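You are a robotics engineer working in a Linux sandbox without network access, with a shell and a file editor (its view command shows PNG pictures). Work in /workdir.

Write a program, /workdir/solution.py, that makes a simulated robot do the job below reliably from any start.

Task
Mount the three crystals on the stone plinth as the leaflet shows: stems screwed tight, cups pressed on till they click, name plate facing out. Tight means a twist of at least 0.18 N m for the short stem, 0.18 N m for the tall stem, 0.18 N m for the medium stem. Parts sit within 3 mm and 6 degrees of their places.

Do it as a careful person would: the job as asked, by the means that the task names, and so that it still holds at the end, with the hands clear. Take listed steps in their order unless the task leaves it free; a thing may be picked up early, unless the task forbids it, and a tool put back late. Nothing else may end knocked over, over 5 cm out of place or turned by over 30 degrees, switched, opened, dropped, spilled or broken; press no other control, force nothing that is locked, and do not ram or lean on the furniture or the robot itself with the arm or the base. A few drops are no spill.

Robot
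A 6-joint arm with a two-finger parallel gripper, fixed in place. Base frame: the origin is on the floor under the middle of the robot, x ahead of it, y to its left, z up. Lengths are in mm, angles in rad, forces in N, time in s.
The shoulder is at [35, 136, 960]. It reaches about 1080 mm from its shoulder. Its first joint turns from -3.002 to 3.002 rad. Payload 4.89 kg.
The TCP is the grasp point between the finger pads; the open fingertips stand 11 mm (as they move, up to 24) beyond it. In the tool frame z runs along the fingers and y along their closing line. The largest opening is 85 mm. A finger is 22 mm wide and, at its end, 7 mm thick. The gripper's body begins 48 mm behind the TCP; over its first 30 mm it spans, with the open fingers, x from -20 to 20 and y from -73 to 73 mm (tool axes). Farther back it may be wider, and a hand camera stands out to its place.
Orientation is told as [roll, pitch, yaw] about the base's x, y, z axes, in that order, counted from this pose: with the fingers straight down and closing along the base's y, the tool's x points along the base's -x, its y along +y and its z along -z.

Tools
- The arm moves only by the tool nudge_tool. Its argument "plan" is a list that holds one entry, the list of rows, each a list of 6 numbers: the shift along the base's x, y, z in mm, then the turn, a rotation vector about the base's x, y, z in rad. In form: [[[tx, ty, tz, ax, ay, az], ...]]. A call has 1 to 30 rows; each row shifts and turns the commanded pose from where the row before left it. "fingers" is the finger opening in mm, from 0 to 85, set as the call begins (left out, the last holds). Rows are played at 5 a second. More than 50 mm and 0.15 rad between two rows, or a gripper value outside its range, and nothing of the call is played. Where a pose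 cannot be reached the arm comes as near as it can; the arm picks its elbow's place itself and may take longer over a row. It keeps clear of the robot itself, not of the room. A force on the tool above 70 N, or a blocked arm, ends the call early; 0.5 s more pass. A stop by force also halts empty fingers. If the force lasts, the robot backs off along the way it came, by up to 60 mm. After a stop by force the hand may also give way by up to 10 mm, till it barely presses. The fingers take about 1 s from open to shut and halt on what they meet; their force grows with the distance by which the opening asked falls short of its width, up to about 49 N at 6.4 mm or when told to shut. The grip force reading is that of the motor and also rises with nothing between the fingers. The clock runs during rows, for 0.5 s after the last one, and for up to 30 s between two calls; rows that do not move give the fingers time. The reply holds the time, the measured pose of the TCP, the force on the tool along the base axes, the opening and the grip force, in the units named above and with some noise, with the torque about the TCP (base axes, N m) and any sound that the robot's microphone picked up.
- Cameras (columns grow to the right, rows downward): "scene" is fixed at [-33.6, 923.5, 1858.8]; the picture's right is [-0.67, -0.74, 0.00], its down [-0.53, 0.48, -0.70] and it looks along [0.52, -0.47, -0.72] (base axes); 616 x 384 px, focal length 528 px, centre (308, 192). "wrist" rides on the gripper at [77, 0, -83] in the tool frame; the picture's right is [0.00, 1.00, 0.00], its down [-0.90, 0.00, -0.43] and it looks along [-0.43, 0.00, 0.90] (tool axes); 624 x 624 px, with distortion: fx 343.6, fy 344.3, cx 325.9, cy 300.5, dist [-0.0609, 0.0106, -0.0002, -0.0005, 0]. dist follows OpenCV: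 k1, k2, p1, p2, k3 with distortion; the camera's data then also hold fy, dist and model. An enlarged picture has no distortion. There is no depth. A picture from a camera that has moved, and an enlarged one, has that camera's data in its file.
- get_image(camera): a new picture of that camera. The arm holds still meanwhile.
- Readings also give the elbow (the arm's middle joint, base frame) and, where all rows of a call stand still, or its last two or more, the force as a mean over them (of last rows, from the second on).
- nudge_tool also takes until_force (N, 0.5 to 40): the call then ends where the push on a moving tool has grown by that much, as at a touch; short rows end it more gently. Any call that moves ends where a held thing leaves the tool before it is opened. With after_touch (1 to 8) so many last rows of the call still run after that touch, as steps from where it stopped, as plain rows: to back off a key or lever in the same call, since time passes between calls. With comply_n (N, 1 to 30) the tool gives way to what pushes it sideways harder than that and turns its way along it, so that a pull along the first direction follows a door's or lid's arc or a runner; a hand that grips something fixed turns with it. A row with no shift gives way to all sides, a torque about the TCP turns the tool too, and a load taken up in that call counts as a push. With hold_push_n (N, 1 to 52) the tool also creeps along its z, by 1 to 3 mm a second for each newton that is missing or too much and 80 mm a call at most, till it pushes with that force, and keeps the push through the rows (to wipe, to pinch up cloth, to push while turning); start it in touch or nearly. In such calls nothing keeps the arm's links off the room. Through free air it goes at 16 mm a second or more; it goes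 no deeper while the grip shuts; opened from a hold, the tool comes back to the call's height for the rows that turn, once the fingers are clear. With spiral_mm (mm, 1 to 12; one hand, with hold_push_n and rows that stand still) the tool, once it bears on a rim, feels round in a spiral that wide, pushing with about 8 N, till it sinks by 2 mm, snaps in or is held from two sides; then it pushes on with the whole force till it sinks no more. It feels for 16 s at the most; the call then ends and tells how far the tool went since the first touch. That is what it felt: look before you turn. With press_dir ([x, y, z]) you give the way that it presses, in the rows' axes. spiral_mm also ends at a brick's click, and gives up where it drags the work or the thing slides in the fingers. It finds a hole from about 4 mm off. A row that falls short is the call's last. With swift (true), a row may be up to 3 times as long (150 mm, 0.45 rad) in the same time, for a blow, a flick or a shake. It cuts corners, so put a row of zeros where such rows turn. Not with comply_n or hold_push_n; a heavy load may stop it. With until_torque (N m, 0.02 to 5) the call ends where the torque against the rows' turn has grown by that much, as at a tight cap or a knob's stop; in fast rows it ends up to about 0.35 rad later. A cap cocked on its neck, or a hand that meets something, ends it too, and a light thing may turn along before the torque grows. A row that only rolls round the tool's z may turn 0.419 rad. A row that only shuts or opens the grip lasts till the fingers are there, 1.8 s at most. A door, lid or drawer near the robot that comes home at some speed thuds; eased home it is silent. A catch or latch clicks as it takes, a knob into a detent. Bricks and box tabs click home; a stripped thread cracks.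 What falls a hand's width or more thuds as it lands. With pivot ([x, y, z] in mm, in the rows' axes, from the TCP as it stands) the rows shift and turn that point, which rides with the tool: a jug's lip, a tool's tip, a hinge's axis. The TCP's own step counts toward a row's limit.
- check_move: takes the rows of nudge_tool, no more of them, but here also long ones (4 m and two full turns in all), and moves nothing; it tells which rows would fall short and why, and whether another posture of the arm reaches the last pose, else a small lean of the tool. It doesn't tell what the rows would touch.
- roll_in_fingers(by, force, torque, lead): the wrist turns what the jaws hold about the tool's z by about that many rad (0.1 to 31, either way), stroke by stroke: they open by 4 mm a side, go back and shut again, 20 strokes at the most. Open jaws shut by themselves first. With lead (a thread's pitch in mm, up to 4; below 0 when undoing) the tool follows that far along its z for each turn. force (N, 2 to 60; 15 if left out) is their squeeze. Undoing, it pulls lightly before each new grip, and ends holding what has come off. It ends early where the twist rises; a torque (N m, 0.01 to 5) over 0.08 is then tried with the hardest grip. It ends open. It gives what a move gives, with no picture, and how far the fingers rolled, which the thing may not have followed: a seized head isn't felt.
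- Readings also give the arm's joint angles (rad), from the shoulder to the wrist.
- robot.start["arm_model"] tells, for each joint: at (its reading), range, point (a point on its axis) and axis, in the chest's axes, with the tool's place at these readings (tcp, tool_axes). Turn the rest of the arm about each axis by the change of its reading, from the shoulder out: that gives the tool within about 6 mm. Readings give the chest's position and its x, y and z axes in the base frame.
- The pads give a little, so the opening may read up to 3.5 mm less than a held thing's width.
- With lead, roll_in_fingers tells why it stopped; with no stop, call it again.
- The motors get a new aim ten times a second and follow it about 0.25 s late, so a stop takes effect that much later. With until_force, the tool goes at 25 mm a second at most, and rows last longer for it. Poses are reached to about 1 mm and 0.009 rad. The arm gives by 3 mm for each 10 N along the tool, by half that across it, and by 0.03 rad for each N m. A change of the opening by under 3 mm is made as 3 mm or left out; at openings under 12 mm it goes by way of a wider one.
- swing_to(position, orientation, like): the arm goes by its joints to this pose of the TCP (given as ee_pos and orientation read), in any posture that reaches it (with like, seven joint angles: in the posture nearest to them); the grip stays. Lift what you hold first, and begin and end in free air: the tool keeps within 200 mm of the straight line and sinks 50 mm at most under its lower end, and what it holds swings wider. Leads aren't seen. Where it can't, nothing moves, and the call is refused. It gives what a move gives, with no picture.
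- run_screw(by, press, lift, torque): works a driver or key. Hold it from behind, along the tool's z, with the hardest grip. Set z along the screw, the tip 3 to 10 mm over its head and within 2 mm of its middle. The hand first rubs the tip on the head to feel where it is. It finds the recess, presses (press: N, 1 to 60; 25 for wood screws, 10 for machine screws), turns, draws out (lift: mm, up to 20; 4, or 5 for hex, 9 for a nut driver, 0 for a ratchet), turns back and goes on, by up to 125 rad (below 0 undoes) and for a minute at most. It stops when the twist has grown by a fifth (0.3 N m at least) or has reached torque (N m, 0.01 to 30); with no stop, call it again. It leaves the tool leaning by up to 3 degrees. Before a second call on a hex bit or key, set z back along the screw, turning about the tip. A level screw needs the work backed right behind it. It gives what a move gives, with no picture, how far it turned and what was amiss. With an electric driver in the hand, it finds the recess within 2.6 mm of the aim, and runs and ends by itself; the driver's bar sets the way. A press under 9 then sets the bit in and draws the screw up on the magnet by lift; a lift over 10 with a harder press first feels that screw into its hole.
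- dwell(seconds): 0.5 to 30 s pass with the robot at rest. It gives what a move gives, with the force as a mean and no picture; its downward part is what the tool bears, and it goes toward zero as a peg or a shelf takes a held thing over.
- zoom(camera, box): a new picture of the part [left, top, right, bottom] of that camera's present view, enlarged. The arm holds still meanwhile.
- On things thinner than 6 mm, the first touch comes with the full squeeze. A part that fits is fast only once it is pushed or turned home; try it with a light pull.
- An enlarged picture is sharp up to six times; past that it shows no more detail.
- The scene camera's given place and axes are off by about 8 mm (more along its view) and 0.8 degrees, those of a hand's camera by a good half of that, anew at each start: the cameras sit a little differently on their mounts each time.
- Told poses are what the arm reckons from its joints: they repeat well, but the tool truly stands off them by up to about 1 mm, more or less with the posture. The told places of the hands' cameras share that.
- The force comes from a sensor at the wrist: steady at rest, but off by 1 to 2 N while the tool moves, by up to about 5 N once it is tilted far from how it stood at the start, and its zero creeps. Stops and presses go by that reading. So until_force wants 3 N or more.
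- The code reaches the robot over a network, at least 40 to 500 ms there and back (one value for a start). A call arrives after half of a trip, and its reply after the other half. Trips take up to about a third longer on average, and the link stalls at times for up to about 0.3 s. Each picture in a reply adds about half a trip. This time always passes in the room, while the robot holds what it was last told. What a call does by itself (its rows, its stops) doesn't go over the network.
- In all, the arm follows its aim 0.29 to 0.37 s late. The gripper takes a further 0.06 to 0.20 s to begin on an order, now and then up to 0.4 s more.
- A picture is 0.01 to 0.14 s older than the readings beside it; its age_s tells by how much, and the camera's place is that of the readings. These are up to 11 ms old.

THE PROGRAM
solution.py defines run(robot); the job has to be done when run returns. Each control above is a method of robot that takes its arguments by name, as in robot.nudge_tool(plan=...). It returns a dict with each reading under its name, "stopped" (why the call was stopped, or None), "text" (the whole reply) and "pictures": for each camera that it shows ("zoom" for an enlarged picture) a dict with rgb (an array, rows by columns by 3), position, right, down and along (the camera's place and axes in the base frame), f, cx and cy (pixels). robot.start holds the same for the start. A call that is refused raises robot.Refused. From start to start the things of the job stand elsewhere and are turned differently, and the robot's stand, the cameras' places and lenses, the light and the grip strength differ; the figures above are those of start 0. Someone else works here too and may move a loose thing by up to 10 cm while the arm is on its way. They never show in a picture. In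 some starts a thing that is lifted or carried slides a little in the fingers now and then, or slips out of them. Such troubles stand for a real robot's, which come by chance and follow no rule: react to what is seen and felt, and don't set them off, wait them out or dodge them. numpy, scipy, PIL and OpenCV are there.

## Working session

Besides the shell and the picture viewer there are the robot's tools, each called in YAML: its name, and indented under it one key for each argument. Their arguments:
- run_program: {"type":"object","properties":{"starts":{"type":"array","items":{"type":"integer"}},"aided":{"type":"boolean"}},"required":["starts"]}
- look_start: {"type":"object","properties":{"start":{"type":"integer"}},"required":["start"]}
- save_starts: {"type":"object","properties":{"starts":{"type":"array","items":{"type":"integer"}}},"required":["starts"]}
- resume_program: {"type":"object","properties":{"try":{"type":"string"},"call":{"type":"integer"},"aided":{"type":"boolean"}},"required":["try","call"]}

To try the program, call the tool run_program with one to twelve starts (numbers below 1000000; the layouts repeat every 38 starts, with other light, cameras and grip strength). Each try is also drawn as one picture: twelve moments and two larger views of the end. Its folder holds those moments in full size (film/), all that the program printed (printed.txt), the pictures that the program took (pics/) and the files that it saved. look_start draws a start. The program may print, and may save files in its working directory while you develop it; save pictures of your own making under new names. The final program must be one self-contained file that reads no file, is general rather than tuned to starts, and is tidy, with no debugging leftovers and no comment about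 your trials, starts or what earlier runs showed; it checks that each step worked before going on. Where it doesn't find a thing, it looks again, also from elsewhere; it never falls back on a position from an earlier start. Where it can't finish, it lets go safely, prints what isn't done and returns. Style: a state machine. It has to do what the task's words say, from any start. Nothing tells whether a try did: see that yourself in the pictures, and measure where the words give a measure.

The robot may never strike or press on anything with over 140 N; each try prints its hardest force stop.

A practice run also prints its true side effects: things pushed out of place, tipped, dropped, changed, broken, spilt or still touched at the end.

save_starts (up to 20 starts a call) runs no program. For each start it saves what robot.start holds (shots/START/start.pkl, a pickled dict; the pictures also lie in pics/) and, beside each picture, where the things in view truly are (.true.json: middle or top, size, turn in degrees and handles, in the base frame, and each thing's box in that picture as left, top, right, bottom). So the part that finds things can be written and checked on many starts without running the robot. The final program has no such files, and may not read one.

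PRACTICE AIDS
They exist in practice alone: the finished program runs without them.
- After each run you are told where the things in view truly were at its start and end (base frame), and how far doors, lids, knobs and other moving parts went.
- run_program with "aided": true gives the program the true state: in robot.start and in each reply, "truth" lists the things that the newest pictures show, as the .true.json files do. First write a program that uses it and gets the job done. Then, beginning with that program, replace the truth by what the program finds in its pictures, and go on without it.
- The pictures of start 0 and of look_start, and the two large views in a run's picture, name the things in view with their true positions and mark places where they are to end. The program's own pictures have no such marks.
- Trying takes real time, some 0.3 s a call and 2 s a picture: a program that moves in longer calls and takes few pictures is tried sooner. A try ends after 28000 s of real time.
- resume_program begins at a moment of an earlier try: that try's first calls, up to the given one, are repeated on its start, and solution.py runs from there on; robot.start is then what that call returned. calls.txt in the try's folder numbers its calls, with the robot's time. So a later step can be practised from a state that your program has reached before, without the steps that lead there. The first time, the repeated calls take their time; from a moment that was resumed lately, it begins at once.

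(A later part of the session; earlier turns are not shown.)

```bash
cd /workdir && cat src/d* src/e*
```

```text
# ---------------------------------------------------------------- the bench and what is on it

def solid_distances(points, frames, solids):
    """Signed distance of each point to each solid; frames holds the axes of each solid."""
    q = np.abs((points - solids[:, None, :3]) @ frames).swapaxes(0, 1)
    is_round = solids[:, 6] > 0
    q[:, is_round, 0] = np.hypot(q[:, is_round, 0], q[:, is_round, 1])
    q[:, is_round, 1] = 0
    q -= solids[:, 3:6]
    return np.linalg.norm(np.maximum(q, 0), axis=2) + np.minimum(q.max(2), 0)


def distances_to(name, pose, points):
    return solid_distances(pose.local(points), np.eye(3), SHAPES[name].solids).min(1)


def shared(name, pose, other, there):
    """The share of the smaller of two things that lies inside the other."""
    if np.linalg.norm(pose.at(SHAPES[name].middle) - there.at(SHAPES[other].middle)) > SHAPES[name].size + SHAPES[other].size:
        return 0.0
    return max(np.mean(distances_to(other, there, pose.at(SHAPES[name].patch)) < 0.5),
               np.mean(distances_to(name, pose, there.at(SHAPES[other].patch)) < 0.5))


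def mosaic(views, points, kind):
    """Mean of a colour's map over the views at a grid of points, and how many views see each."""
    total, count = np.zeros((2, *points.shape[:-1]))
    for view in views:
        seen = view.sees(points)
        total += seen * view.colour(kind, points)
        count += seen
    return total / np.maximum(count, 1), count


def grid(frame, xs, ys):
    x, y = np.meshgrid(xs, ys, indexing="ij")
    return frame.at(np.stack([x, y, np.zeros(x.shape)], axis=2))


class Bench:
    """The bench top: a frame whose x leads away from the robot, and its bounds in that frame."""

    def __init__(self, frame, low, high):
        self.frame, self.low, self.high = frame, np.array(low), np.array(high)

    @classmethod
    def seen_in(cls, views, optics, near):
        """Learns the tint of the grey top and finds its sides."""
        steps = np.arange(-1300, 1300, 5.0)
        frame = level_pose((near[0], near[1], BENCH_HEIGHT), 0)
        points = grid(frame, steps, steps)
        inner = points[180:-180, 180:-180]
        tones = np.vstack([sample(view.tones(), view.project(inner))[view.sees(inner)] for view in views])
        counts, borders = np.histogram(tones[:, 1], 45, (-0.45, 0.45))
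        common = borders[np.argmax(ndimage.gaussian_filter1d(counts, 1.5))] + 0.01
        optics.tint = np.median(tones[np.abs(tones[:, 1] - common) < 0.06, 1:], axis=0)
        labels, _ = ndimage.label(ndimage.binary_opening(mosaic(views, points, "bench")[0] > 0.6, iterations=2))
        sizes = np.bincount(labels.ravel())[1:]
        if not len(sizes) or sizes.max() < 6000:
            raise Trouble("the bench is not in view")
        top = labels == 1 + sizes.argmax()
        rim = points[top & ~ndimage.binary_erosion(top)]

        def straightness(yaw):
            return np.square(np.unique(np.floor(rim @ heading(yaw) / 8), return_counts=True)[1]).sum()

        frame = level_pose(frame.p, max(yaw_of(near) + np.arange(-1.3, 1.3, 0.004), key=straightness))
        low, high = np.percentile(frame.local(points[top])[:, :2], [0.3, 99.7], axis=0)
        return cls(frame, low - 12, high + 12)

    @property
    def level(self):
        return self.frame.p[2]

    def inset(self, points):
        """How far points lie inside the bench's sides."""
        q = self.frame.local(points)[..., :2]
        return np.minimum(q - self.low, self.high - q).min(-1)

    def solids(self):
        """The top, and walls taken to stand behind it and at its ends."""
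        (x, y), (hx, hy) = (self.high + self.low) / 2, (self.high - self.low) / 2
        return np.array([box(hx + 10, hy, -100, 0, x, y), box(100, 3000, -700, 2000, x + hx + 100, y),
                         box(3000, 100, -700, 2000, x, y - hy - 100), box(3000, 100, -700, 2000, x, y + hy + 100)])


class Obstacles:
    """Solids in the base frame, from groups (pose, solids)."""

    def __init__(self, groups):
        self.frames = np.concatenate([np.tile(pose.R, (len(solids), 1, 1)) for pose, solids in groups])
        self.solids = np.vstack([np.column_stack([pose.at(solids[:, :3]), solids[:, 3:]]) for pose, solids in groups])

    def distances(self, points, enough):
        middle = points.mean(0, keepdims=True)
        spread = np.linalg.norm(points - middle, axis=1).max()
        near = solid_distances(middle, self.frames, self.solids)[0] < spread + enough
        return solid_distances(points, self.frames[near], self.solids[near]).min(1, initial=enough)

    def gap(self, *bodies, enough=40.0):
        """The least gap to any of the bodies' balls."""
        for balls in bodies:
            enough = min(enough, np.min(self.distances(balls[:, :3], enough + balls[:, 3].max()) - balls[:, 3]))
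        return enough

    def hide(self, points, eye):
        """Which points cannot be seen from the eye."""
        rays = points[:, None] + unit(eye - points)[:, None] * np.linspace(2.0, 8.0, 10)[:, None] ** 2
        return (self.distances(rays.reshape(-1, 3), 0.0) < -0.5).reshape(len(points), -1).any(1)


class Scene:
    """Where things are believed to be, and how far a body stays from them."""

    def __init__(self):
        self.bench = None
        self.poses = {}
        self.mounted = []
        self.clutter = np.zeros((0, 7))

    @property
    def due(self):
        """The next part in the leaflet's order."""
        return next((name for name in SEATS if name not in self.mounted), None)

    @contextlib.contextmanager
    def supposing(self, poses):
        """Lets things stand elsewhere for a while, to plan ahead."""
        real = self.poses
        self.poses = real | poses
        try:
            yield
        finally:
            self.poses = real

    def seats(self, name):
        """The poses in which a part is rightly mounted."""
        count = {"name plate": 1, "step plate": 2}.get(name, 24)
        return [self.poses["plinth"] @ level_pose(SEATS[name], 2 * np.pi * k / count) for k in range(count)]

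    def misfit(self, name, pose):
        """How far a part there is from its seat: sideways, upward and in angle."""
        there = self.poses["plinth"].inverse() @ pose
        x, y, z = there.p - SEATS[name]
        yaw = {"name plate": yaw_of(there.R[:, 0]), "step plate": wrapped(yaw_of(there.R[:, 0]), np.pi)}.get(name, 0.0)
        return np.hypot(x, y), z, np.hypot(angle_between(there.axis, Z), yaw)

    def move_plinth(self, pose, riders=()):
        """Notes where the plinth is; what is mounted on it has gone along."""
        change = pose @ self.poses["plinth"].inverse()
        for name in {"plinth", *self.mounted, *riders}:
            self.place(name, change @ self.poses[name])

    def mark(self, point):
        """Notes that something unnamed reaches up to this point."""
        x, y, z = self.bench.frame.local(point)
        self.clutter = np.vstack([self.clutter, box(15, 15, 0, max(z, 5.0), x, y)])

    def place(self, name, pose):
        """Notes where a thing is; it is no longer part of the unnamed clutter."""
        self.poses[name] = pose
        if len(self.clutter):
            feet = self.bench.frame.at(self.clutter[:, :3] * [1, 1, 0])
            top = pose.at(skin_balls(SHAPES[name])[:, :3])[:, 2].max() - self.bench.level
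            self.clutter = self.clutter[distances_to(name, pose, feet + 10 * Z)
                                        > np.where(2 * self.clutter[:, 2] > top + 45, 14, 34)]

    def sight(self, point, eye):
        """How freely the line of sight to a point passes the things round it, up to 15 mm."""
        along = point + np.arange(30, 200, 12.0)[:, None] * unit(eye - point)
        return min([15.0] + [distances_to(name, pose, along).min() for name, pose in self.poses.items()
                             if 12 < np.linalg.norm(pose.at(SHAPES[name].middle) - point) < SHAPES[name].size + 150])

    def ground(self, points, rim=0.0):
        """How high above the bench the top lies that is under points, or within rim of them."""
        heights = np.zeros(np.shape(points)[:-1])
        for name in TOPS.keys() & self.poses.keys():
            over = np.all(np.abs(self.poses[name].local(points)[..., :2]) < SHAPES[name].solids[0, 3:5] + rim, axis=-1)
            heights = np.maximum(heights, over * TOPS[name])
        return heights

    def free_round(self, points, ignored, heights=(5, 22)):
        """How far the nearest thing is from each of some places, at these heights above the bench."""
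        gaps = []
        for height in heights:
            there = points * [1, 1, 0] + (self.bench.level + height) * Z
            gaps += [distances_to(name, pose, there) for name, pose in self.poses.items() if name != ignored]
            gaps.append(solid_distances(self.bench.frame.local(there), np.eye(3), self.clutter).min(1, initial=999) - 15)
        return np.min(gaps, axis=0)

    def overlap(self, name, pose):
        """The largest share of a thing, were it there, that would lie inside another."""
        return max((shared(name, pose, other, there) for other, there in self.poses.items() if other != name), default=0)

    def could_rest(self, name, pose):
        """Whether a thing there would be borne by something and sunk into nothing."""
        gap = self.obstacles((name,)).gap(moved_balls(pose, skin_balls(SHAPES[name])))
        return -6 < gap < 3 and self.overlap(name, pose) < 0.12

    def obstacles(self, ignore=()):
        groups = [(pose, SHAPES[name].solids) for name, pose in self.poses.items() if name not in ignore]
        if self.bench:
            groups += [(self.bench.frame, self.bench.solids()), (self.bench.frame, self.clutter)]
        if "leaflet" not in self.poses:
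            groups.append((Pose(), np.array([box(3000, 3000, 0, BENCH_HEIGHT + 280)])))
        return Obstacles(groups)

    def screens(self, *ignore):
        """The known things, which may hide one another from a camera."""
        return Obstacles([(self.bench.frame, self.clutter[:0])]
                         + [(pose, SHAPES[name].solids) for name, pose in self.poses.items() if name not in ignore])


# ---------------------------------------------------------------- moving the arm

def steps_between(a, b, stride, swing):
    """Poses on the straight way from a to b, without a."""
    shift, spin = b.p - a.p, turn_vector(b.R @ a.R.T)
    n = int(max(np.linalg.norm(shift) / stride, np.linalg.norm(spin) / swing)) + 1
    return [Pose(a.p + shift * k / n, turn(spin * k / n) @ a.R) for k in range(1, n + 1)]


class Arm:
    """The robot's controls, with the commanded pose tracked and paths kept clear of the scene."""

    def __init__(self, robot, scene):
        self.robot, self.scene = robot, scene
        self.kinematics = Kinematics(robot.start)
        self.lens = robot.start["pictures"]["wrist"]
        self.optics = Optics()
        self.held = None
        self.in_hand = None
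        self.heard = ""
        self._read(robot.start)
        self.aim = self.tool

    def _read(self, reply):
        self.tool = Pose(reply["ee_pos"], Rotation.from_euler("xyz", reply["orientation"]).as_matrix() @ FINGERS_DOWN)
        self.gap = float(np.clip(reply["finger_gap"], 0, 85))
        self.force = np.array(reply.get("mean force") or reply["contact_force"])
        self.moment = np.array(reply["moment"])
        self.joints = np.delete(reply["joint angles"], 2)

    def call(self, control, **arguments):
        try:
            reply = getattr(self.robot, control)(**arguments)
        except self.robot.Refused as refusal:
            self.aim = self.tool
            raise Trouble(f"{control} was refused: {refusal}") from refusal
        self.heard += " ".join(row for row in reply["text"].splitlines() if row.startswith("heard"))
        if "ee_pos" in reply:
            self._read(reply)
            if reply["stopped"] or "hold_push_n" in arguments:
                self.aim = self.tool
            if self.held and ("left the tool" in (reply["stopped"] or "") or self.gap < 0.8):
                name, self.held = self.held, None
                del self.scene.poses[name]
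                raise Lost(f"the {name} left the fingers", self.tool.p)
        return reply

    def play(self, poses, rest=0, **options):
        """Runs through the poses and rests some rows. Tells why it stopped early, or None."""
        poses = list(poses)
        poses += [poses[-1] if poses else self.aim] * rest
        for first in range(0, len(poses), 30):
            rows = []
            for pose in poses[first:first + 30]:
                shift = np.round(pose.p - self.aim.p, 1)  # rows count in steps of 0.1 mm and 0.01 degrees
                spin = np.radians(np.round(np.degrees(turn_vector(pose.R @ self.aim.R.T)), 2))
                rows.append([*shift.tolist(), *spin.tolist()])
                self.aim = Pose(self.aim.p + shift, turn(spin) @ self.aim.R)
            stopped = self.call("nudge_tool", plan=[rows], **options)["stopped"]
            if stopped:
                return stopped
        return None

    def straight(self, goal, stride=20.0, swing=0.1, **options):
        return self.play(steps_between(self.aim, goal, stride, swing), **options)

    def fingers(self, opening, rest=1):
        self.play([], rest, fingers=float(np.clip(opening, 0, 85)))

    def settle(self, goal, point=(0, 0, 20)):
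        """In free air, trims the aim until a point of the tool frame is where the goal has it."""
        for _ in range(3):
            spin = turn_vector(goal.R @ self.tool.R.T)
            spin = 0.7 * spin * (np.linalg.norm(spin) > 0.008)
            shift = goal.at(point) - Pose(self.tool.p, turn(spin) @ self.tool.R).at(point)
            if not spin.any() and np.linalg.norm(shift * [1, 1, 0.5]) < 0.65:
                break
            if np.linalg.norm(shift) > 15:
                raise Trouble("the arm did not get where it was sent")
            self.play([Pose(self.aim.p + 0.7 * shift, turn(spin) @ self.aim.R)], rest=1)
        self.aim = goal

    def wrist(self, pose=None):
        """The wrist's angles at a pose, or as they are now."""
        q = self.kinematics.joints(pose) if pose else self.joints
        if q is None:
            raise Trouble("a pose is out of reach")
        return self.kinematics.wrist_angles(q)

    def load(self):
        """Balls in the tool frame for the held thing, if any."""
        return moved_balls(self.in_hand, skin_balls(SHAPES[self.held])) if self.held else None

    def bodies(self, tool, gap, load=None, spare=1.0):
        """Balls for the fingers, the hand, the arm and a load (tool frame); None if out of easy reach."""
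        q = self.kinematics.easy_joints(tool, spare)
        if q is None:
            return None
        hand = moved_balls(tool, hand_balls(gap))
        fine = hand[:, 3] < 6
        return [hand[fine], hand[~fine], self.kinematics.link_balls(q)] + ([] if load is None else [moved_balls(tool, load)])

    def room(self, obstacles, tool, gap, load=None, spare=1.0, enough=40.0):
        bodies = self.bodies(tool, gap, load, spare)
        return -np.inf if bodies is None else obstacles.gap(*bodies, enough=enough)

    def _within_reach(self, point, wrist):
        inward = -unit((point - self.kinematics.base) * [1, 1, 0])
        for back in range(0, 300, 8):
            pose = self.kinematics.posed(point + back * inward, wrist)
            if self.kinematics.easy_joints(pose, 0.5) is not None:
                break
        return pose

    def route(self, goal, gap):
        """The lowest clear way to the goal: up, across and down."""
        first, last = self.wrist(), self.wrist(goal)
        obstacles = self.scene.obstacles((self.held,))
        load = self.load()
        stride, swing, margin = (25, 0.1, 12) if self.held else (42, 0.12, 25)

        def room(pose):
            return self.room(obstacles, pose, gap, load, 0.2, margin)

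        def leg(a, b, from_wrist, to_wrist):
            turning = np.linalg.norm(to_wrist - from_wrist) + abs(wrapped(yaw_of(b) - yaw_of(a)))
            n = int(max(np.linalg.norm(b - a) / stride, turning / swing)) + 1
            return [self._within_reach(a + t * (b - a), from_wrist + t * (to_wrist - from_wrist))
                    for t in np.arange(1, n + 1) / n]

        leaving, arriving = (min(room(pose), margin / 3) - 1.0 for pose in (self.aim, goal))
        low, high = sorted((self.aim.p[2], goal.p[2]))
        for level in [*np.arange(low, high, 40), *np.arange(high, high + 330, 15)]:
            a, b = (np.append(pose.p[:2], max(level, pose.p[2])) for pose in (self.aim, goal))
            up, across, down = leg(self.aim.p, a, first, first), leg(a, b, first, last), leg(b, goal.p, last, last)
            if (all(room(pose) >= margin for pose in [across[-1], up[-1], *across])
                    and all(room(pose) >= leaving for pose in up) and all(room(pose) >= arriving for pose in down)):
                way = [self.aim]
                for pose in up + across + down[:-1] + [goal]:
                    if np.linalg.norm(pose.at(100 * np.eye(3)) - way[-1].at(100 * np.eye(3))) > 0.05:
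                        way += steps_between(way[-1], pose, 49, 0.148)
                return way[1:]
        raise Trouble("there is no clear way")

    def travel(self, goal, opening=None):
        """Goes to the goal through free air. Empty fingers take the opening as soon as there is room for it."""
        change = not self.held and opening is not None and abs(opening - self.gap) > 1
        early = change and (opening < self.gap or self.room(self.scene.obstacles(), self.aim, opening, spare=0) > 15)
        options = {"fingers": float(opening)} if early else {}
        stopped = self.play(self.route(goal, max(self.gap, opening) if early else self.gap), rest=1, **options)
        if stopped or np.linalg.norm(self.tool.p - goal.p) > 12:
            self.aim = self.tool
            raise Trouble(f"the arm was held up on its way ({stopped})")
        if change and abs(opening - self.gap) > 1.5:
            self.fingers(opening)

    def back_off(self):
        """Rises out of any touch, as far as the arm reaches and nothing is above."""
        obstacles = self.scene.obstacles((self.held,))
        if self.room(obstacles, self.aim, self.gap, self.load(), spare=0) < 12:
            self.straight(self._within_reach(self.aim.p + 25 * Z, self.wrist()), stride=5.0, until_force=20.0)

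    def picture(self, box):
        reply = self.call("zoom", camera="wrist", box=[int(v) for v in box])
        return View.of(reply["pictures"]["zoom"], self.optics, self.gap)

    def close_up(self, point, radius):
        """An enlarged picture of what lies within radius of a point."""
        x, y, depth = (self.tool @ CAMERA @ self.optics.offset).local(point)
        size = len(self.lens["rgb"])
        half = np.clip(self.lens["f"] * radius / max(depth, 1), size / 12, size / 2)
        u, v = np.clip(self.lens["f"] * np.array([x, y]) / max(depth, 1) + [self.lens["cx"], self.lens["cy"]],
                       half, size - half)
        return self.picture([u - half, v - half, u + half, v + half])

    def look_past(self, point, radius):
        """A close-up without what the held thing covers."""
        view = self.close_up(point, radius)
        if self.held:
            view.hide(self.tool.at(self.load()[:, :3]), round(0.03 * view.focal))
        return view

    def viewpoint(self, point, wrist, distance):
        """The tool pose that has the point in the free part of the picture, or None if it is not safe."""
        pose = self.kinematics.posed(point, wrist, CAMERA.p + distance * unit(np.array([-0.15, 0, 1])))
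        return pose if self.room(self.scene.obstacles((self.held,)), pose, 85, self.load()) > 28 else None
```

```bash
cd /workdir && cat src/f*
```

```text
# ---------------------------------------------------------------- finding things

SURE, POSSIBLE = 0.43, 0.28  # likenesses at which a thing counts as found, and as worth a closer look


def level_attitudes(height=0.0, period=2 * np.pi, step=0.07):
    return [level_pose(height * Z, yaw) for yaw in np.arange(0, period, step)]


def is_upright(pose):
    return bool(pose.axis[2] > 0.999)


def resting_attitudes(shape, heights, leaning):
    """The ways a round thing can lie with its lowest point at one of these heights, if asked also propped up."""
    if isinstance(shape, Ball):
        return [Pose(height * Z) for height in heights]
    corners = np.array([(side * (r + x), 0, z + end * half) for x, _, z, r, _, half, _ in shape.solids
                        for side in (-1, 1) for end in (-1, 1)])
    hull = cv2.convexHull(np.float32(corners[:, ::2]))[:, 0].astype(float)
    centre = shape.patch.mean(0) * Z
    tilts = list(np.linspace(0, np.pi, 13)) if leaning else []
    for a, b in zip(hull, np.roll(hull, -1, axis=0)):
        along, length = unit(b - a), np.linalg.norm(b - a)
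        if a[0] + b[0] > -0.1 and length > 11 and -4 < (centre[::2] - a) @ along < length + 4 and not leaning:
            tilts.append(np.arctan2(along[1], along[0]))
    attitudes = []
    for tilt in tilts:
        tipped = turn(tilt * Y)
        count = int(np.pi * max(shape.height, 2 * shape.radius) * abs(np.sin(tilt)) / 6.5)
        yaws = np.arange(count) * 2 * np.pi / count if count else np.arange(0, shape.symmetry or 0.1, 0.35)
        for yaw, height in itertools.product(yaws, heights):
            foot = -(tipped @ centre) * [1, 1, 0] + (height - np.min(corners @ tipped[2])) * Z
            attitudes.append(level_pose((0, 0, 0), yaw) @ Pose(foot, tipped))
    return attitudes


class Surveyor:
    """Looks for things with the hand camera and keeps the scene up to date."""

    def __init__(self, arm, scene):
        self.arm, self.scene = arm, scene
        self.wide = []

    def spots(self, views, shape, near, radius, step, height, least=0.5):
        """Places on the bench near a point above which the thing's colour is seen at that height."""
        bench = self.scene.bench
        x, y, _ = bench.frame.local(near)
        steps = np.arange(-radius, radius, step)
        points = grid(bench.frame, x + steps, y + steps)
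        keep = (bench.inset(points) > -10) & (np.linalg.norm((points - near)[..., :2], axis=2) < radius)
        return points[keep & (mosaic(views, points + height * Z, shape.colour)[0] > least)]

    def find_flat(self, name, views, near, radius, grain, attitudes, least=0.5):
        """The best (likeness, pose) pairs for a level thing."""
        shape = SHAPES[name]
        spots = self.spots(views, shape, near, radius, 2 * grain, attitudes[0].at(shape.patch.mean(0))[2], least)
        found = []
        for pose in sweep(shape, views, spots, attitudes, grain, 8, 3):
            chosen = best_views(views, pose.at(shape.patch), 5)
            pose = fit(shape, pose, chosen, LEVEL, grain * np.array([1.5, 1.0, 0.6, 0.3, 0.15]))
            found.append((likeness(shape, pose, chosen, grain / 3, min(2.5, len(views) / 3)), pose))
        return sorted(found, key=lambda entry: -entry[0]) or [(0.0, Pose())]

    def overview(self, swing):
        """From high up, finds the bench and roughly the plinth and the leaflet."""
        arm, scene = self.arm, self.scene
        fixed = arm.robot.start["pictures"]["scene"]
        watched = fixed["position"] + fixed["along"] * (BENCH_HEIGHT - fixed["position"][2]) / fixed["along"][2]
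        ahead = yaw_of(watched) + swing
        self.wide = []
        for lean in (0.5, 0.0, -0.5):
            R = turn(ahead * Z) @ turn(lean * X) @ turn(-0.25 * Y) @ FINGERS_DOWN
            arm.travel(Pose(520 * heading(ahead) + (BENCH_HEIGHT + 640) * Z - R @ CAMERA.p, R), 85)
            self.wide.append(arm.picture([0, 0, *arm.lens["rgb"].shape[1::-1]]))
        self.read_overview(750 * heading(ahead))

    def read_overview(self, near):
        scene = self.scene
        scene.bench = Bench.seen_in(self.wide, self.arm.optics, near)
        score, pose = self.find_flat("plinth", self.wide[1:2], near, 500, 4.0, level_attitudes(), 0.3)[0]
        if score < 0.3:
            raise Trouble("the plinth is not in view")
        scene.poses["plinth"] = pose
        facing = [level_pose((0, 0, 0), yaw_of(-scene.bench.frame.R[:, 1]) + a) for a in np.arange(-0.6, 0.6, 0.04)]
        for name, radius in (("leaflet", 550), ("other leaflet", 1200)):
            for score, pose in self.find_flat(name, self.wide, near, radius, 6.0, facing, 0.1):
                if score > 0.25 and (name == "leaflet" or np.linalg.norm(pose.p - near) > 550):
                    scene.poses[name] = pose
                    break

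    def measure_plinth(self):
        """Looks at the plinth from all round, which also tells how the camera sits on the hand."""
        arm, scene = self.arm, self.scene
        top = scene.poses["plinth"].at(PLINTH_TOP * Z)
        views = []
        for pitch, lean, spin in ((-0.1, -0.4, 0), (0.1, 0.1, -1.4), (-0.3, 0, -2.6), (-0.55, 0, 0),
                                  (-0.1, 0.4, 0.4), (0.0, -0.1, 1.6), (-0.3, 0.1, 2.6)):
            options = (arm.viewpoint(top, (pitch - more, lean, spin), distance)
                       for more in (0, 0.15, 0.3, 0.45) for distance in (300, 350, 400, 450, 500))
            pose = next((pose for pose in options if pose), None)
            if pose:
                arm.travel(pose)
                views.append(arm.close_up(top, 155))
        self.read_plinth(views)

    def read_plinth(self, views):
        scene = self.scene
        plinth = calibrate(self.arm.optics, scene.poses["plinth"], views + self.wide)
        if len(views) < 4 or likeness(SHAPES["plinth"], plinth, views) < 0.5:
            raise Trouble("the plinth could not be measured")
        scene.poses["plinth"] = plinth
        for view, name in itertools.product(self.wide, scene.poses.keys() - {"plinth"}):
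            view.hide(scene.poses[name].at(LEAFLET.edges[:, :3]), 9)
        scene.bench = Bench.seen_in(self.wide, self.arm.optics, scene.bench.frame.p)
        scene.bench.frame.p[2] = plinth.p[2]

    def fly_over(self, twist):
        """Overlapping pictures of the bench on both sides of the plinth."""
        arm, bench = self.arm, self.scene.bench
        middle = bench.frame.local(self.scene.poses["plinth"].p)[1]
        ys = np.linspace(max(middle - 350, bench.low[1] + 200), min(middle + 370, bench.high[1] - 200), 5)
        views = []
        for x, y in [(bench.low[0] + 140, y) for y in ys] + [(bench.low[0] + 340, y) for y in ys[::-1]]:
            point = bench.frame.at((x, y, 0))
            spin = wrapped(yaw_of(bench.frame.R[:, 0]) - yaw_of(point)) + 0.15 + twist / 2
            options = (arm.viewpoint(point, (pitch, lean, spin), distance) for lean in (0, -0.2, 0.2)
                       for pitch in (0.05, -0.1, -0.25, -0.4, -0.55) for distance in (440, 490, 540))
            pose = next((pose for pose in options if pose), None)
            if pose:
                arm.travel(pose, 85)
                views += [arm.picture([0, 0, 350, 350]), arm.picture([274, 0, 624, 350])]
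        return views

    def search(self, near, twist):
        """Looks over the bench, and closely round a point if one is given; finds all that is not where it was."""
        scene = self.scene
        views = []
        if near is not None:
            with contextlib.suppress(Trouble):
                views += self.look_round(np.append(near[:2], scene.bench.level + 20), 170, 360, twist)
        self.read_bench(views + self.fly_over(twist))

    def read_bench(self, views):
        scene = self.scene
        self.follow_plinth(views)
        for name in scene.poses.keys() & {*FIXTURES, *SEATS} - set(scene.mounted):
            if self.judge(name, scene.poses[name], views) < SURE:
                del scene.poses[name]
        scene.clutter = scene.clutter[:0]
        if scene.due and scene.due not in scene.poses:
            for pose in (scene.seats(scene.due)[0].shifted(up * Z) for up in (5.0, 2.5, 0.0)):
                if self.judge(scene.due, pose, views) > SURE + 0.1:
                    scene.poses[scene.due] = pose
        self.read_fixtures(views)
        scores = self.read_parts([name for name in SEATS if name not in scene.poses], views, scene.poses["plinth"].p, 620)
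        print("PARTS", {k[:4]: round(v, 2) for k, v in scores.items()})  # DEV
        self.read_clutter(views + self.wide)

    @contextlib.contextmanager
    def screened(self, name, views):
        """For a while, leaves out of the views what other known things hide of this one."""
        screens = self.scene.screens(name, self.arm.held)
        for view in views:
            view.screens = screens
        yield
        for view in views:
            view.screens = None

    def judge(self, name, pose, views):
        """The likeness of a thing at, or within a hair of, a pose."""
        shape = SHAPES[name]
        chosen = best_views(views, pose.at(shape.patch), 6)
        with self.screened(name, chosen):
            score = likeness(shape, fit(shape, pose, chosen, UPRIGHT, (1.2, 0.8, 0.5)), chosen)
        print("JUDGE", name, round(score, 2))  # DEV
        return score

    def follow_plinth(self, views):
        """Finds the plinth again if it has been moved."""
        old = self.scene.poses["plinth"]
        still = self.judge("plinth", old, views)
        if still < 0.6:
            score, pose = max(((self.judge("plinth", pose, views), pose) for _, pose in self.find_flat(
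                "plinth", views, old.p, 200, 3.0, [Pose(R=turn(a * Z) @ old.R) for a in np.arange(-1.2, 1.2, 0.05)], -1)),
                key=lambda entry: entry[0])
            if score > max(still + 0.05, POSSIBLE):
                self.scene.move_plinth(pose)

    def read_fixtures(self, views):
        """Finds the two boards, the name plate in its holder and the step plate on its rest."""
        poses = self.scene.poses
        for name, attitudes in (("crystal board", level_attitudes()), ("peg board", level_attitudes(0, np.pi)),
                                ("step plate", level_attitudes(REST_TOP, np.pi)), ("plate rest", level_attitudes(0, np.pi))):
            found = [] if name in poses else self.find_flat(name, views, poses["plinth"].p, 520, 3.0, attitudes)
            print("FLAT", name, [round(score, 2) for score, _ in found])  # DEV
            found = [(score, pose) for score, pose in found if score > 0.3 and self.scene.overlap(name, pose) < 0.1]
            if name == "crystal board":
                found = [(likeness(SHAPES[name], pose, views) * (0.2 + likeness(SHAPES["name plate"], pose @ HOLDER, views, 1.0)),
                          pose) for _, board in found for pose in (board, board @ HALF_TURN)]
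            if found:
                poses[name] = max(found, key=lambda entry: entry[0])[1]
                if name == "step plate":
                    poses.setdefault("plate rest", poses[name].shifted(-REST_TOP * Z))
        if "name plate" not in poses and "crystal board" in poses:
            if self.judge("name plate", poses["crystal board"] @ HOLDER, views) > POSSIBLE:
                poses["name plate"] = poses["crystal board"] @ HOLDER

    def stray_plates(self, name, views, near, radius):
        """(likeness, pose) pairs for a plate that is off its usual place, perhaps a little aslant."""
        shape, found = SHAPES[name], []
        for level in (0, BOARD_TOP, REST_TOP, PLINTH_TOP + 3, STUD_TOP):
            for rest in (Pose(), Pose((0, 15, 1.5), turn(np.pi / 2 * X)))[:1 + isinstance(shape, Slab)]:
                attitudes = [attitude @ rest for attitude in level_attitudes(level, np.pi)]
                for score, pose in self.find_flat(name, views, near, radius, 3.0, attitudes):
                    chosen = best_views(views, pose.at(shape.patch), 6)
                    if score > 0.1:
                        pose = fit(shape, pose, chosen, FREE, (5, 4, 3, 2, 1.5, 1, 0.6, 0.4))
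                        found.append((likeness(shape, pose, chosen, least=2.5), pose))
        return sorted((entry for entry in found if self.scene.could_rest(name, entry[1])), key=lambda entry: -entry[0])

    def candidates(self, name, views, near, radius, leaning):
        """(likeness, pose) pairs for a loose part, the best first."""
        shape, scene = SHAPES[name], self.scene
        if isinstance(shape, Flat):
            return [] if leaning else self.stray_plates(name, views, near, radius)
        spots = self.spots(views, shape, near, radius, 3.0, min(20.0, shape.height / 2), 0.4)
        raised = scene.ground(spots, 25)
        rough = []
        for level in np.unique(raised):
            attitudes = resting_attitudes(shape, np.unique([0, min(level, BOARD_TOP), level]), leaning)
            for upright, group in itertools.groupby(sorted(attitudes, key=is_upright), is_upright):
                rough += sweep(shape, views, spots[raised == level], list(group), 1.5,
                               4 if upright or level > BOARD_TOP else 9, allowed=lambda at: scene.overlap(name, at) < 0.3)
        found = []
        for pose in rough:
            chosen = best_views(views, pose.at(shape.patch[::6]), 6)
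            for spreads in ((2.5, 1.8, 1.2, 0.8), (1.2, 0.8, 0.6, 0.5, 0.4)):
                pose = fit(shape, pose, chosen, FREE, spreads)
                score = likeness(shape, pose, chosen, least=2.5)
                if score < 0.18 or not scene.could_rest(name, pose):
                    break
            else:
                found.append((score, pose))
        found.sort(key=lambda entry: -entry[0])
        return [(score, pose) for k, (score, pose) in enumerate(found)
                if all(np.linalg.norm(pose.p - other.p) > 5 for _, other in found[:k])]

    def read_parts(self, names, views, near, radius):
        """Finds loose parts so that no two share a place. Doubtful ones are sought again in every attitude."""
        poses, scores = self.scene.poses, dict.fromkeys(names, 0.0)
        for leaning in (False, True):
            doubtful = [name for name in names if scores[name] < SURE]
            kept = {name: [(scores[name], poses.pop(name))] for name in doubtful if name in poses}
            choices = [{}]
            for name in doubtful:
                found = kept.get(name, []) * leaning + self.candidates(name, views, near, radius, leaning)[:6]
                choices += [{**chosen, name: (score, pose)} for chosen in choices for score, pose in found
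                            if all(shared(name, pose, other, there) < 0.12 for other, (_, there) in chosen.items())]
                choices = sorted(choices, key=lambda chosen: -sum(score ** 3 for score, _ in chosen.values()))[:200]
            for name, (scores[name], pose) in choices[0].items():
                if scores[name] > POSSIBLE:
                    poses[name] = pose
        return scores

    def read_clutter(self, views):
        """Marks what else stands on the bench: columns behind which no view shows the bare top."""
        scene, bench = self.scene, self.scene.bench
        points = grid(bench.frame, *(np.arange(a + 45, b - 45, 8.0) for a, b in zip(bench.low, bench.high)))
        filled, heights = np.ones(points.shape[:2], bool), np.zeros(points.shape[:2])
        for height in range(4, 125, 12):
            bare, seen = mosaic(views, points + height * Z, "bench")
            filled &= (bare < 0.2) & (seen >= 2)
            heights[filled] = height + 14
        heights = ndimage.maximum_filter(heights * ndimage.binary_opening(heights > 0, np.ones((2, 2))), 2)[1::2, 1::2]
        cells = bench.frame.local(points[1::2, 1::2][heights > 0]) - 4
        scene.clutter = np.reshape([box(12, 12, 0, h, x, y) for (x, y, _), h in zip(cells, heights[heights > 0])], (-1, 7))
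        for name, pose in scene.poses.items():
            scene.place(name, pose)

    def look_round(self, point, radius, distance, twist=0.0):
        """Pictures of what is within radius of a point, from up to three sides."""
        arm = self.arm
        spin = float(np.clip(arm.wrist()[2], -1.0, 1.0))
        options = []
        for pitch, lean in itertools.product((0.2, -0.05, -0.3, -0.55, -0.8), (-0.5, -0.25, 0, 0.25, 0.5)):
            poses = (arm.viewpoint(point, (pitch + twist / 8, lean, spin + twist), distance + more) for more in (0, 60, 120))
            pose = next((pose for pose in poses if pose), None)
            if pose:
                eye = pose.at(CAMERA.p)
                ray = unit(eye - point)
                options.append((pose, ray, min(ray[2], 0.85) - np.linalg.norm(eye - point) / 1000
                                + self.scene.sight(point, eye) / 30))
        if len(options) < 3:
            raise Trouble("there is no place to look from")

        def worth(triple):
            return sum(merit for _, _, merit in triple) + 2.5 * min(
                min(0.75, np.linalg.norm(a[1] - b[1])) for a, b in itertools.combinations(triple, 2))

        views = []
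        for pose, _, _ in sorted(max(itertools.combinations(options, 3), key=worth),
                                 key=lambda option: np.linalg.norm(option[0].p - arm.aim.p)):
            arm.travel(pose, 85)
            views.append(arm.look_past(point, radius))
        return views

    @staticmethod
    def refine(shape, pose, views):
        """The best fit near a pose, with its likeness. What stands nearly plumb is taken to stand plumb."""
        flat = isinstance(shape, Flat)
        starts = [pose] + [pose.shifted(by * pose.axis) for by in ((5,) if flat or is_upright(pose) else (-10, -5, 5, 10))]
        if not flat and shape.symmetry:
            starts += [pose @ level_pose((0, 0, 0), k * shape.symmetry / 4) for k in (1, 2, 3)]
        fits = [fit(shape, start, views, FREE, (3, 2.5, 1.8, 1.2, 0.8, 0.5, 0.3)) for start in starts]
        best = max(fits, key=lambda other: likeness(shape, other, views, 0.4))
        starts = [pose] + [best.shifted(by) for by in 1.7 * np.vstack([np.eye(3), -np.eye(3)])]
        fits = [fit(shape, start, views, FREE, (0.8, 0.5, 0.3, 0.3)) for start in starts]
        best = max(fits + [best], key=lambda other: likeness(shape, other, views, 0.4))
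        if angle_between(best.axis, Z) < min(0.08, 3 / shape.size) or isinstance(shape, Ball):
            best = best.turned(turn_onto(best.axis, Z), best.at(shape.middle))
            best = fit(shape, best, views, UPRIGHT, (0.6, 0.4, 0.3))
        return likeness(shape, best, views), best

    def inspect(self, name, twist):
        """Measures a thing from close by, where it is believed to be."""
        shape, pose = SHAPES[name], self.scene.poses.get(name)
        if pose is None:
            raise Lost(f"the {name} is nowhere to be seen")
        views = self.look_round(pose.at(shape.middle), shape.size + 25, max(230, 2.3 * shape.size), twist)
        with self.screened(name, views):
            score, seen = self.refine(shape, pose, views)
        print("INSPECT", name, round(score, 2), (seen.p - pose.p).round(1), dev_err(name, seen))  # DEV
        if score < SURE:
            raise Lost(f"the {name} is not where it was", pose.p)
        return seen

    def plinth_in_place(self):
        """Whether one picture from where the hand is shows the plinth where it is believed to be."""
        shape, pose = SHAPES["plinth"], self.scene.poses["plinth"]
        views = [self.arm.look_past(pose.at(shape.middle), 160)]
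        with self.screened("plinth", views):
            seen = fit(shape, pose, views, LEVEL)
            score = likeness(shape, seen, views, least=0.01)
        print("PLINTH", round(score, 2), round(apart(shape, pose, seen), 1), dev_err("plinth", pose))  # DEV
        return score > 0.35 and apart(shape, pose, seen) < 2.5

    def remeasure_plinth(self, twist):
        try:
            self.scene.move_plinth(self.inspect("plinth", twist))
        except Lost:
            self.follow_plinth(self.look_round(self.scene.poses["plinth"].p, 260, 450, twist))
            self.scene.move_plinth(self.inspect("plinth", twist))
```

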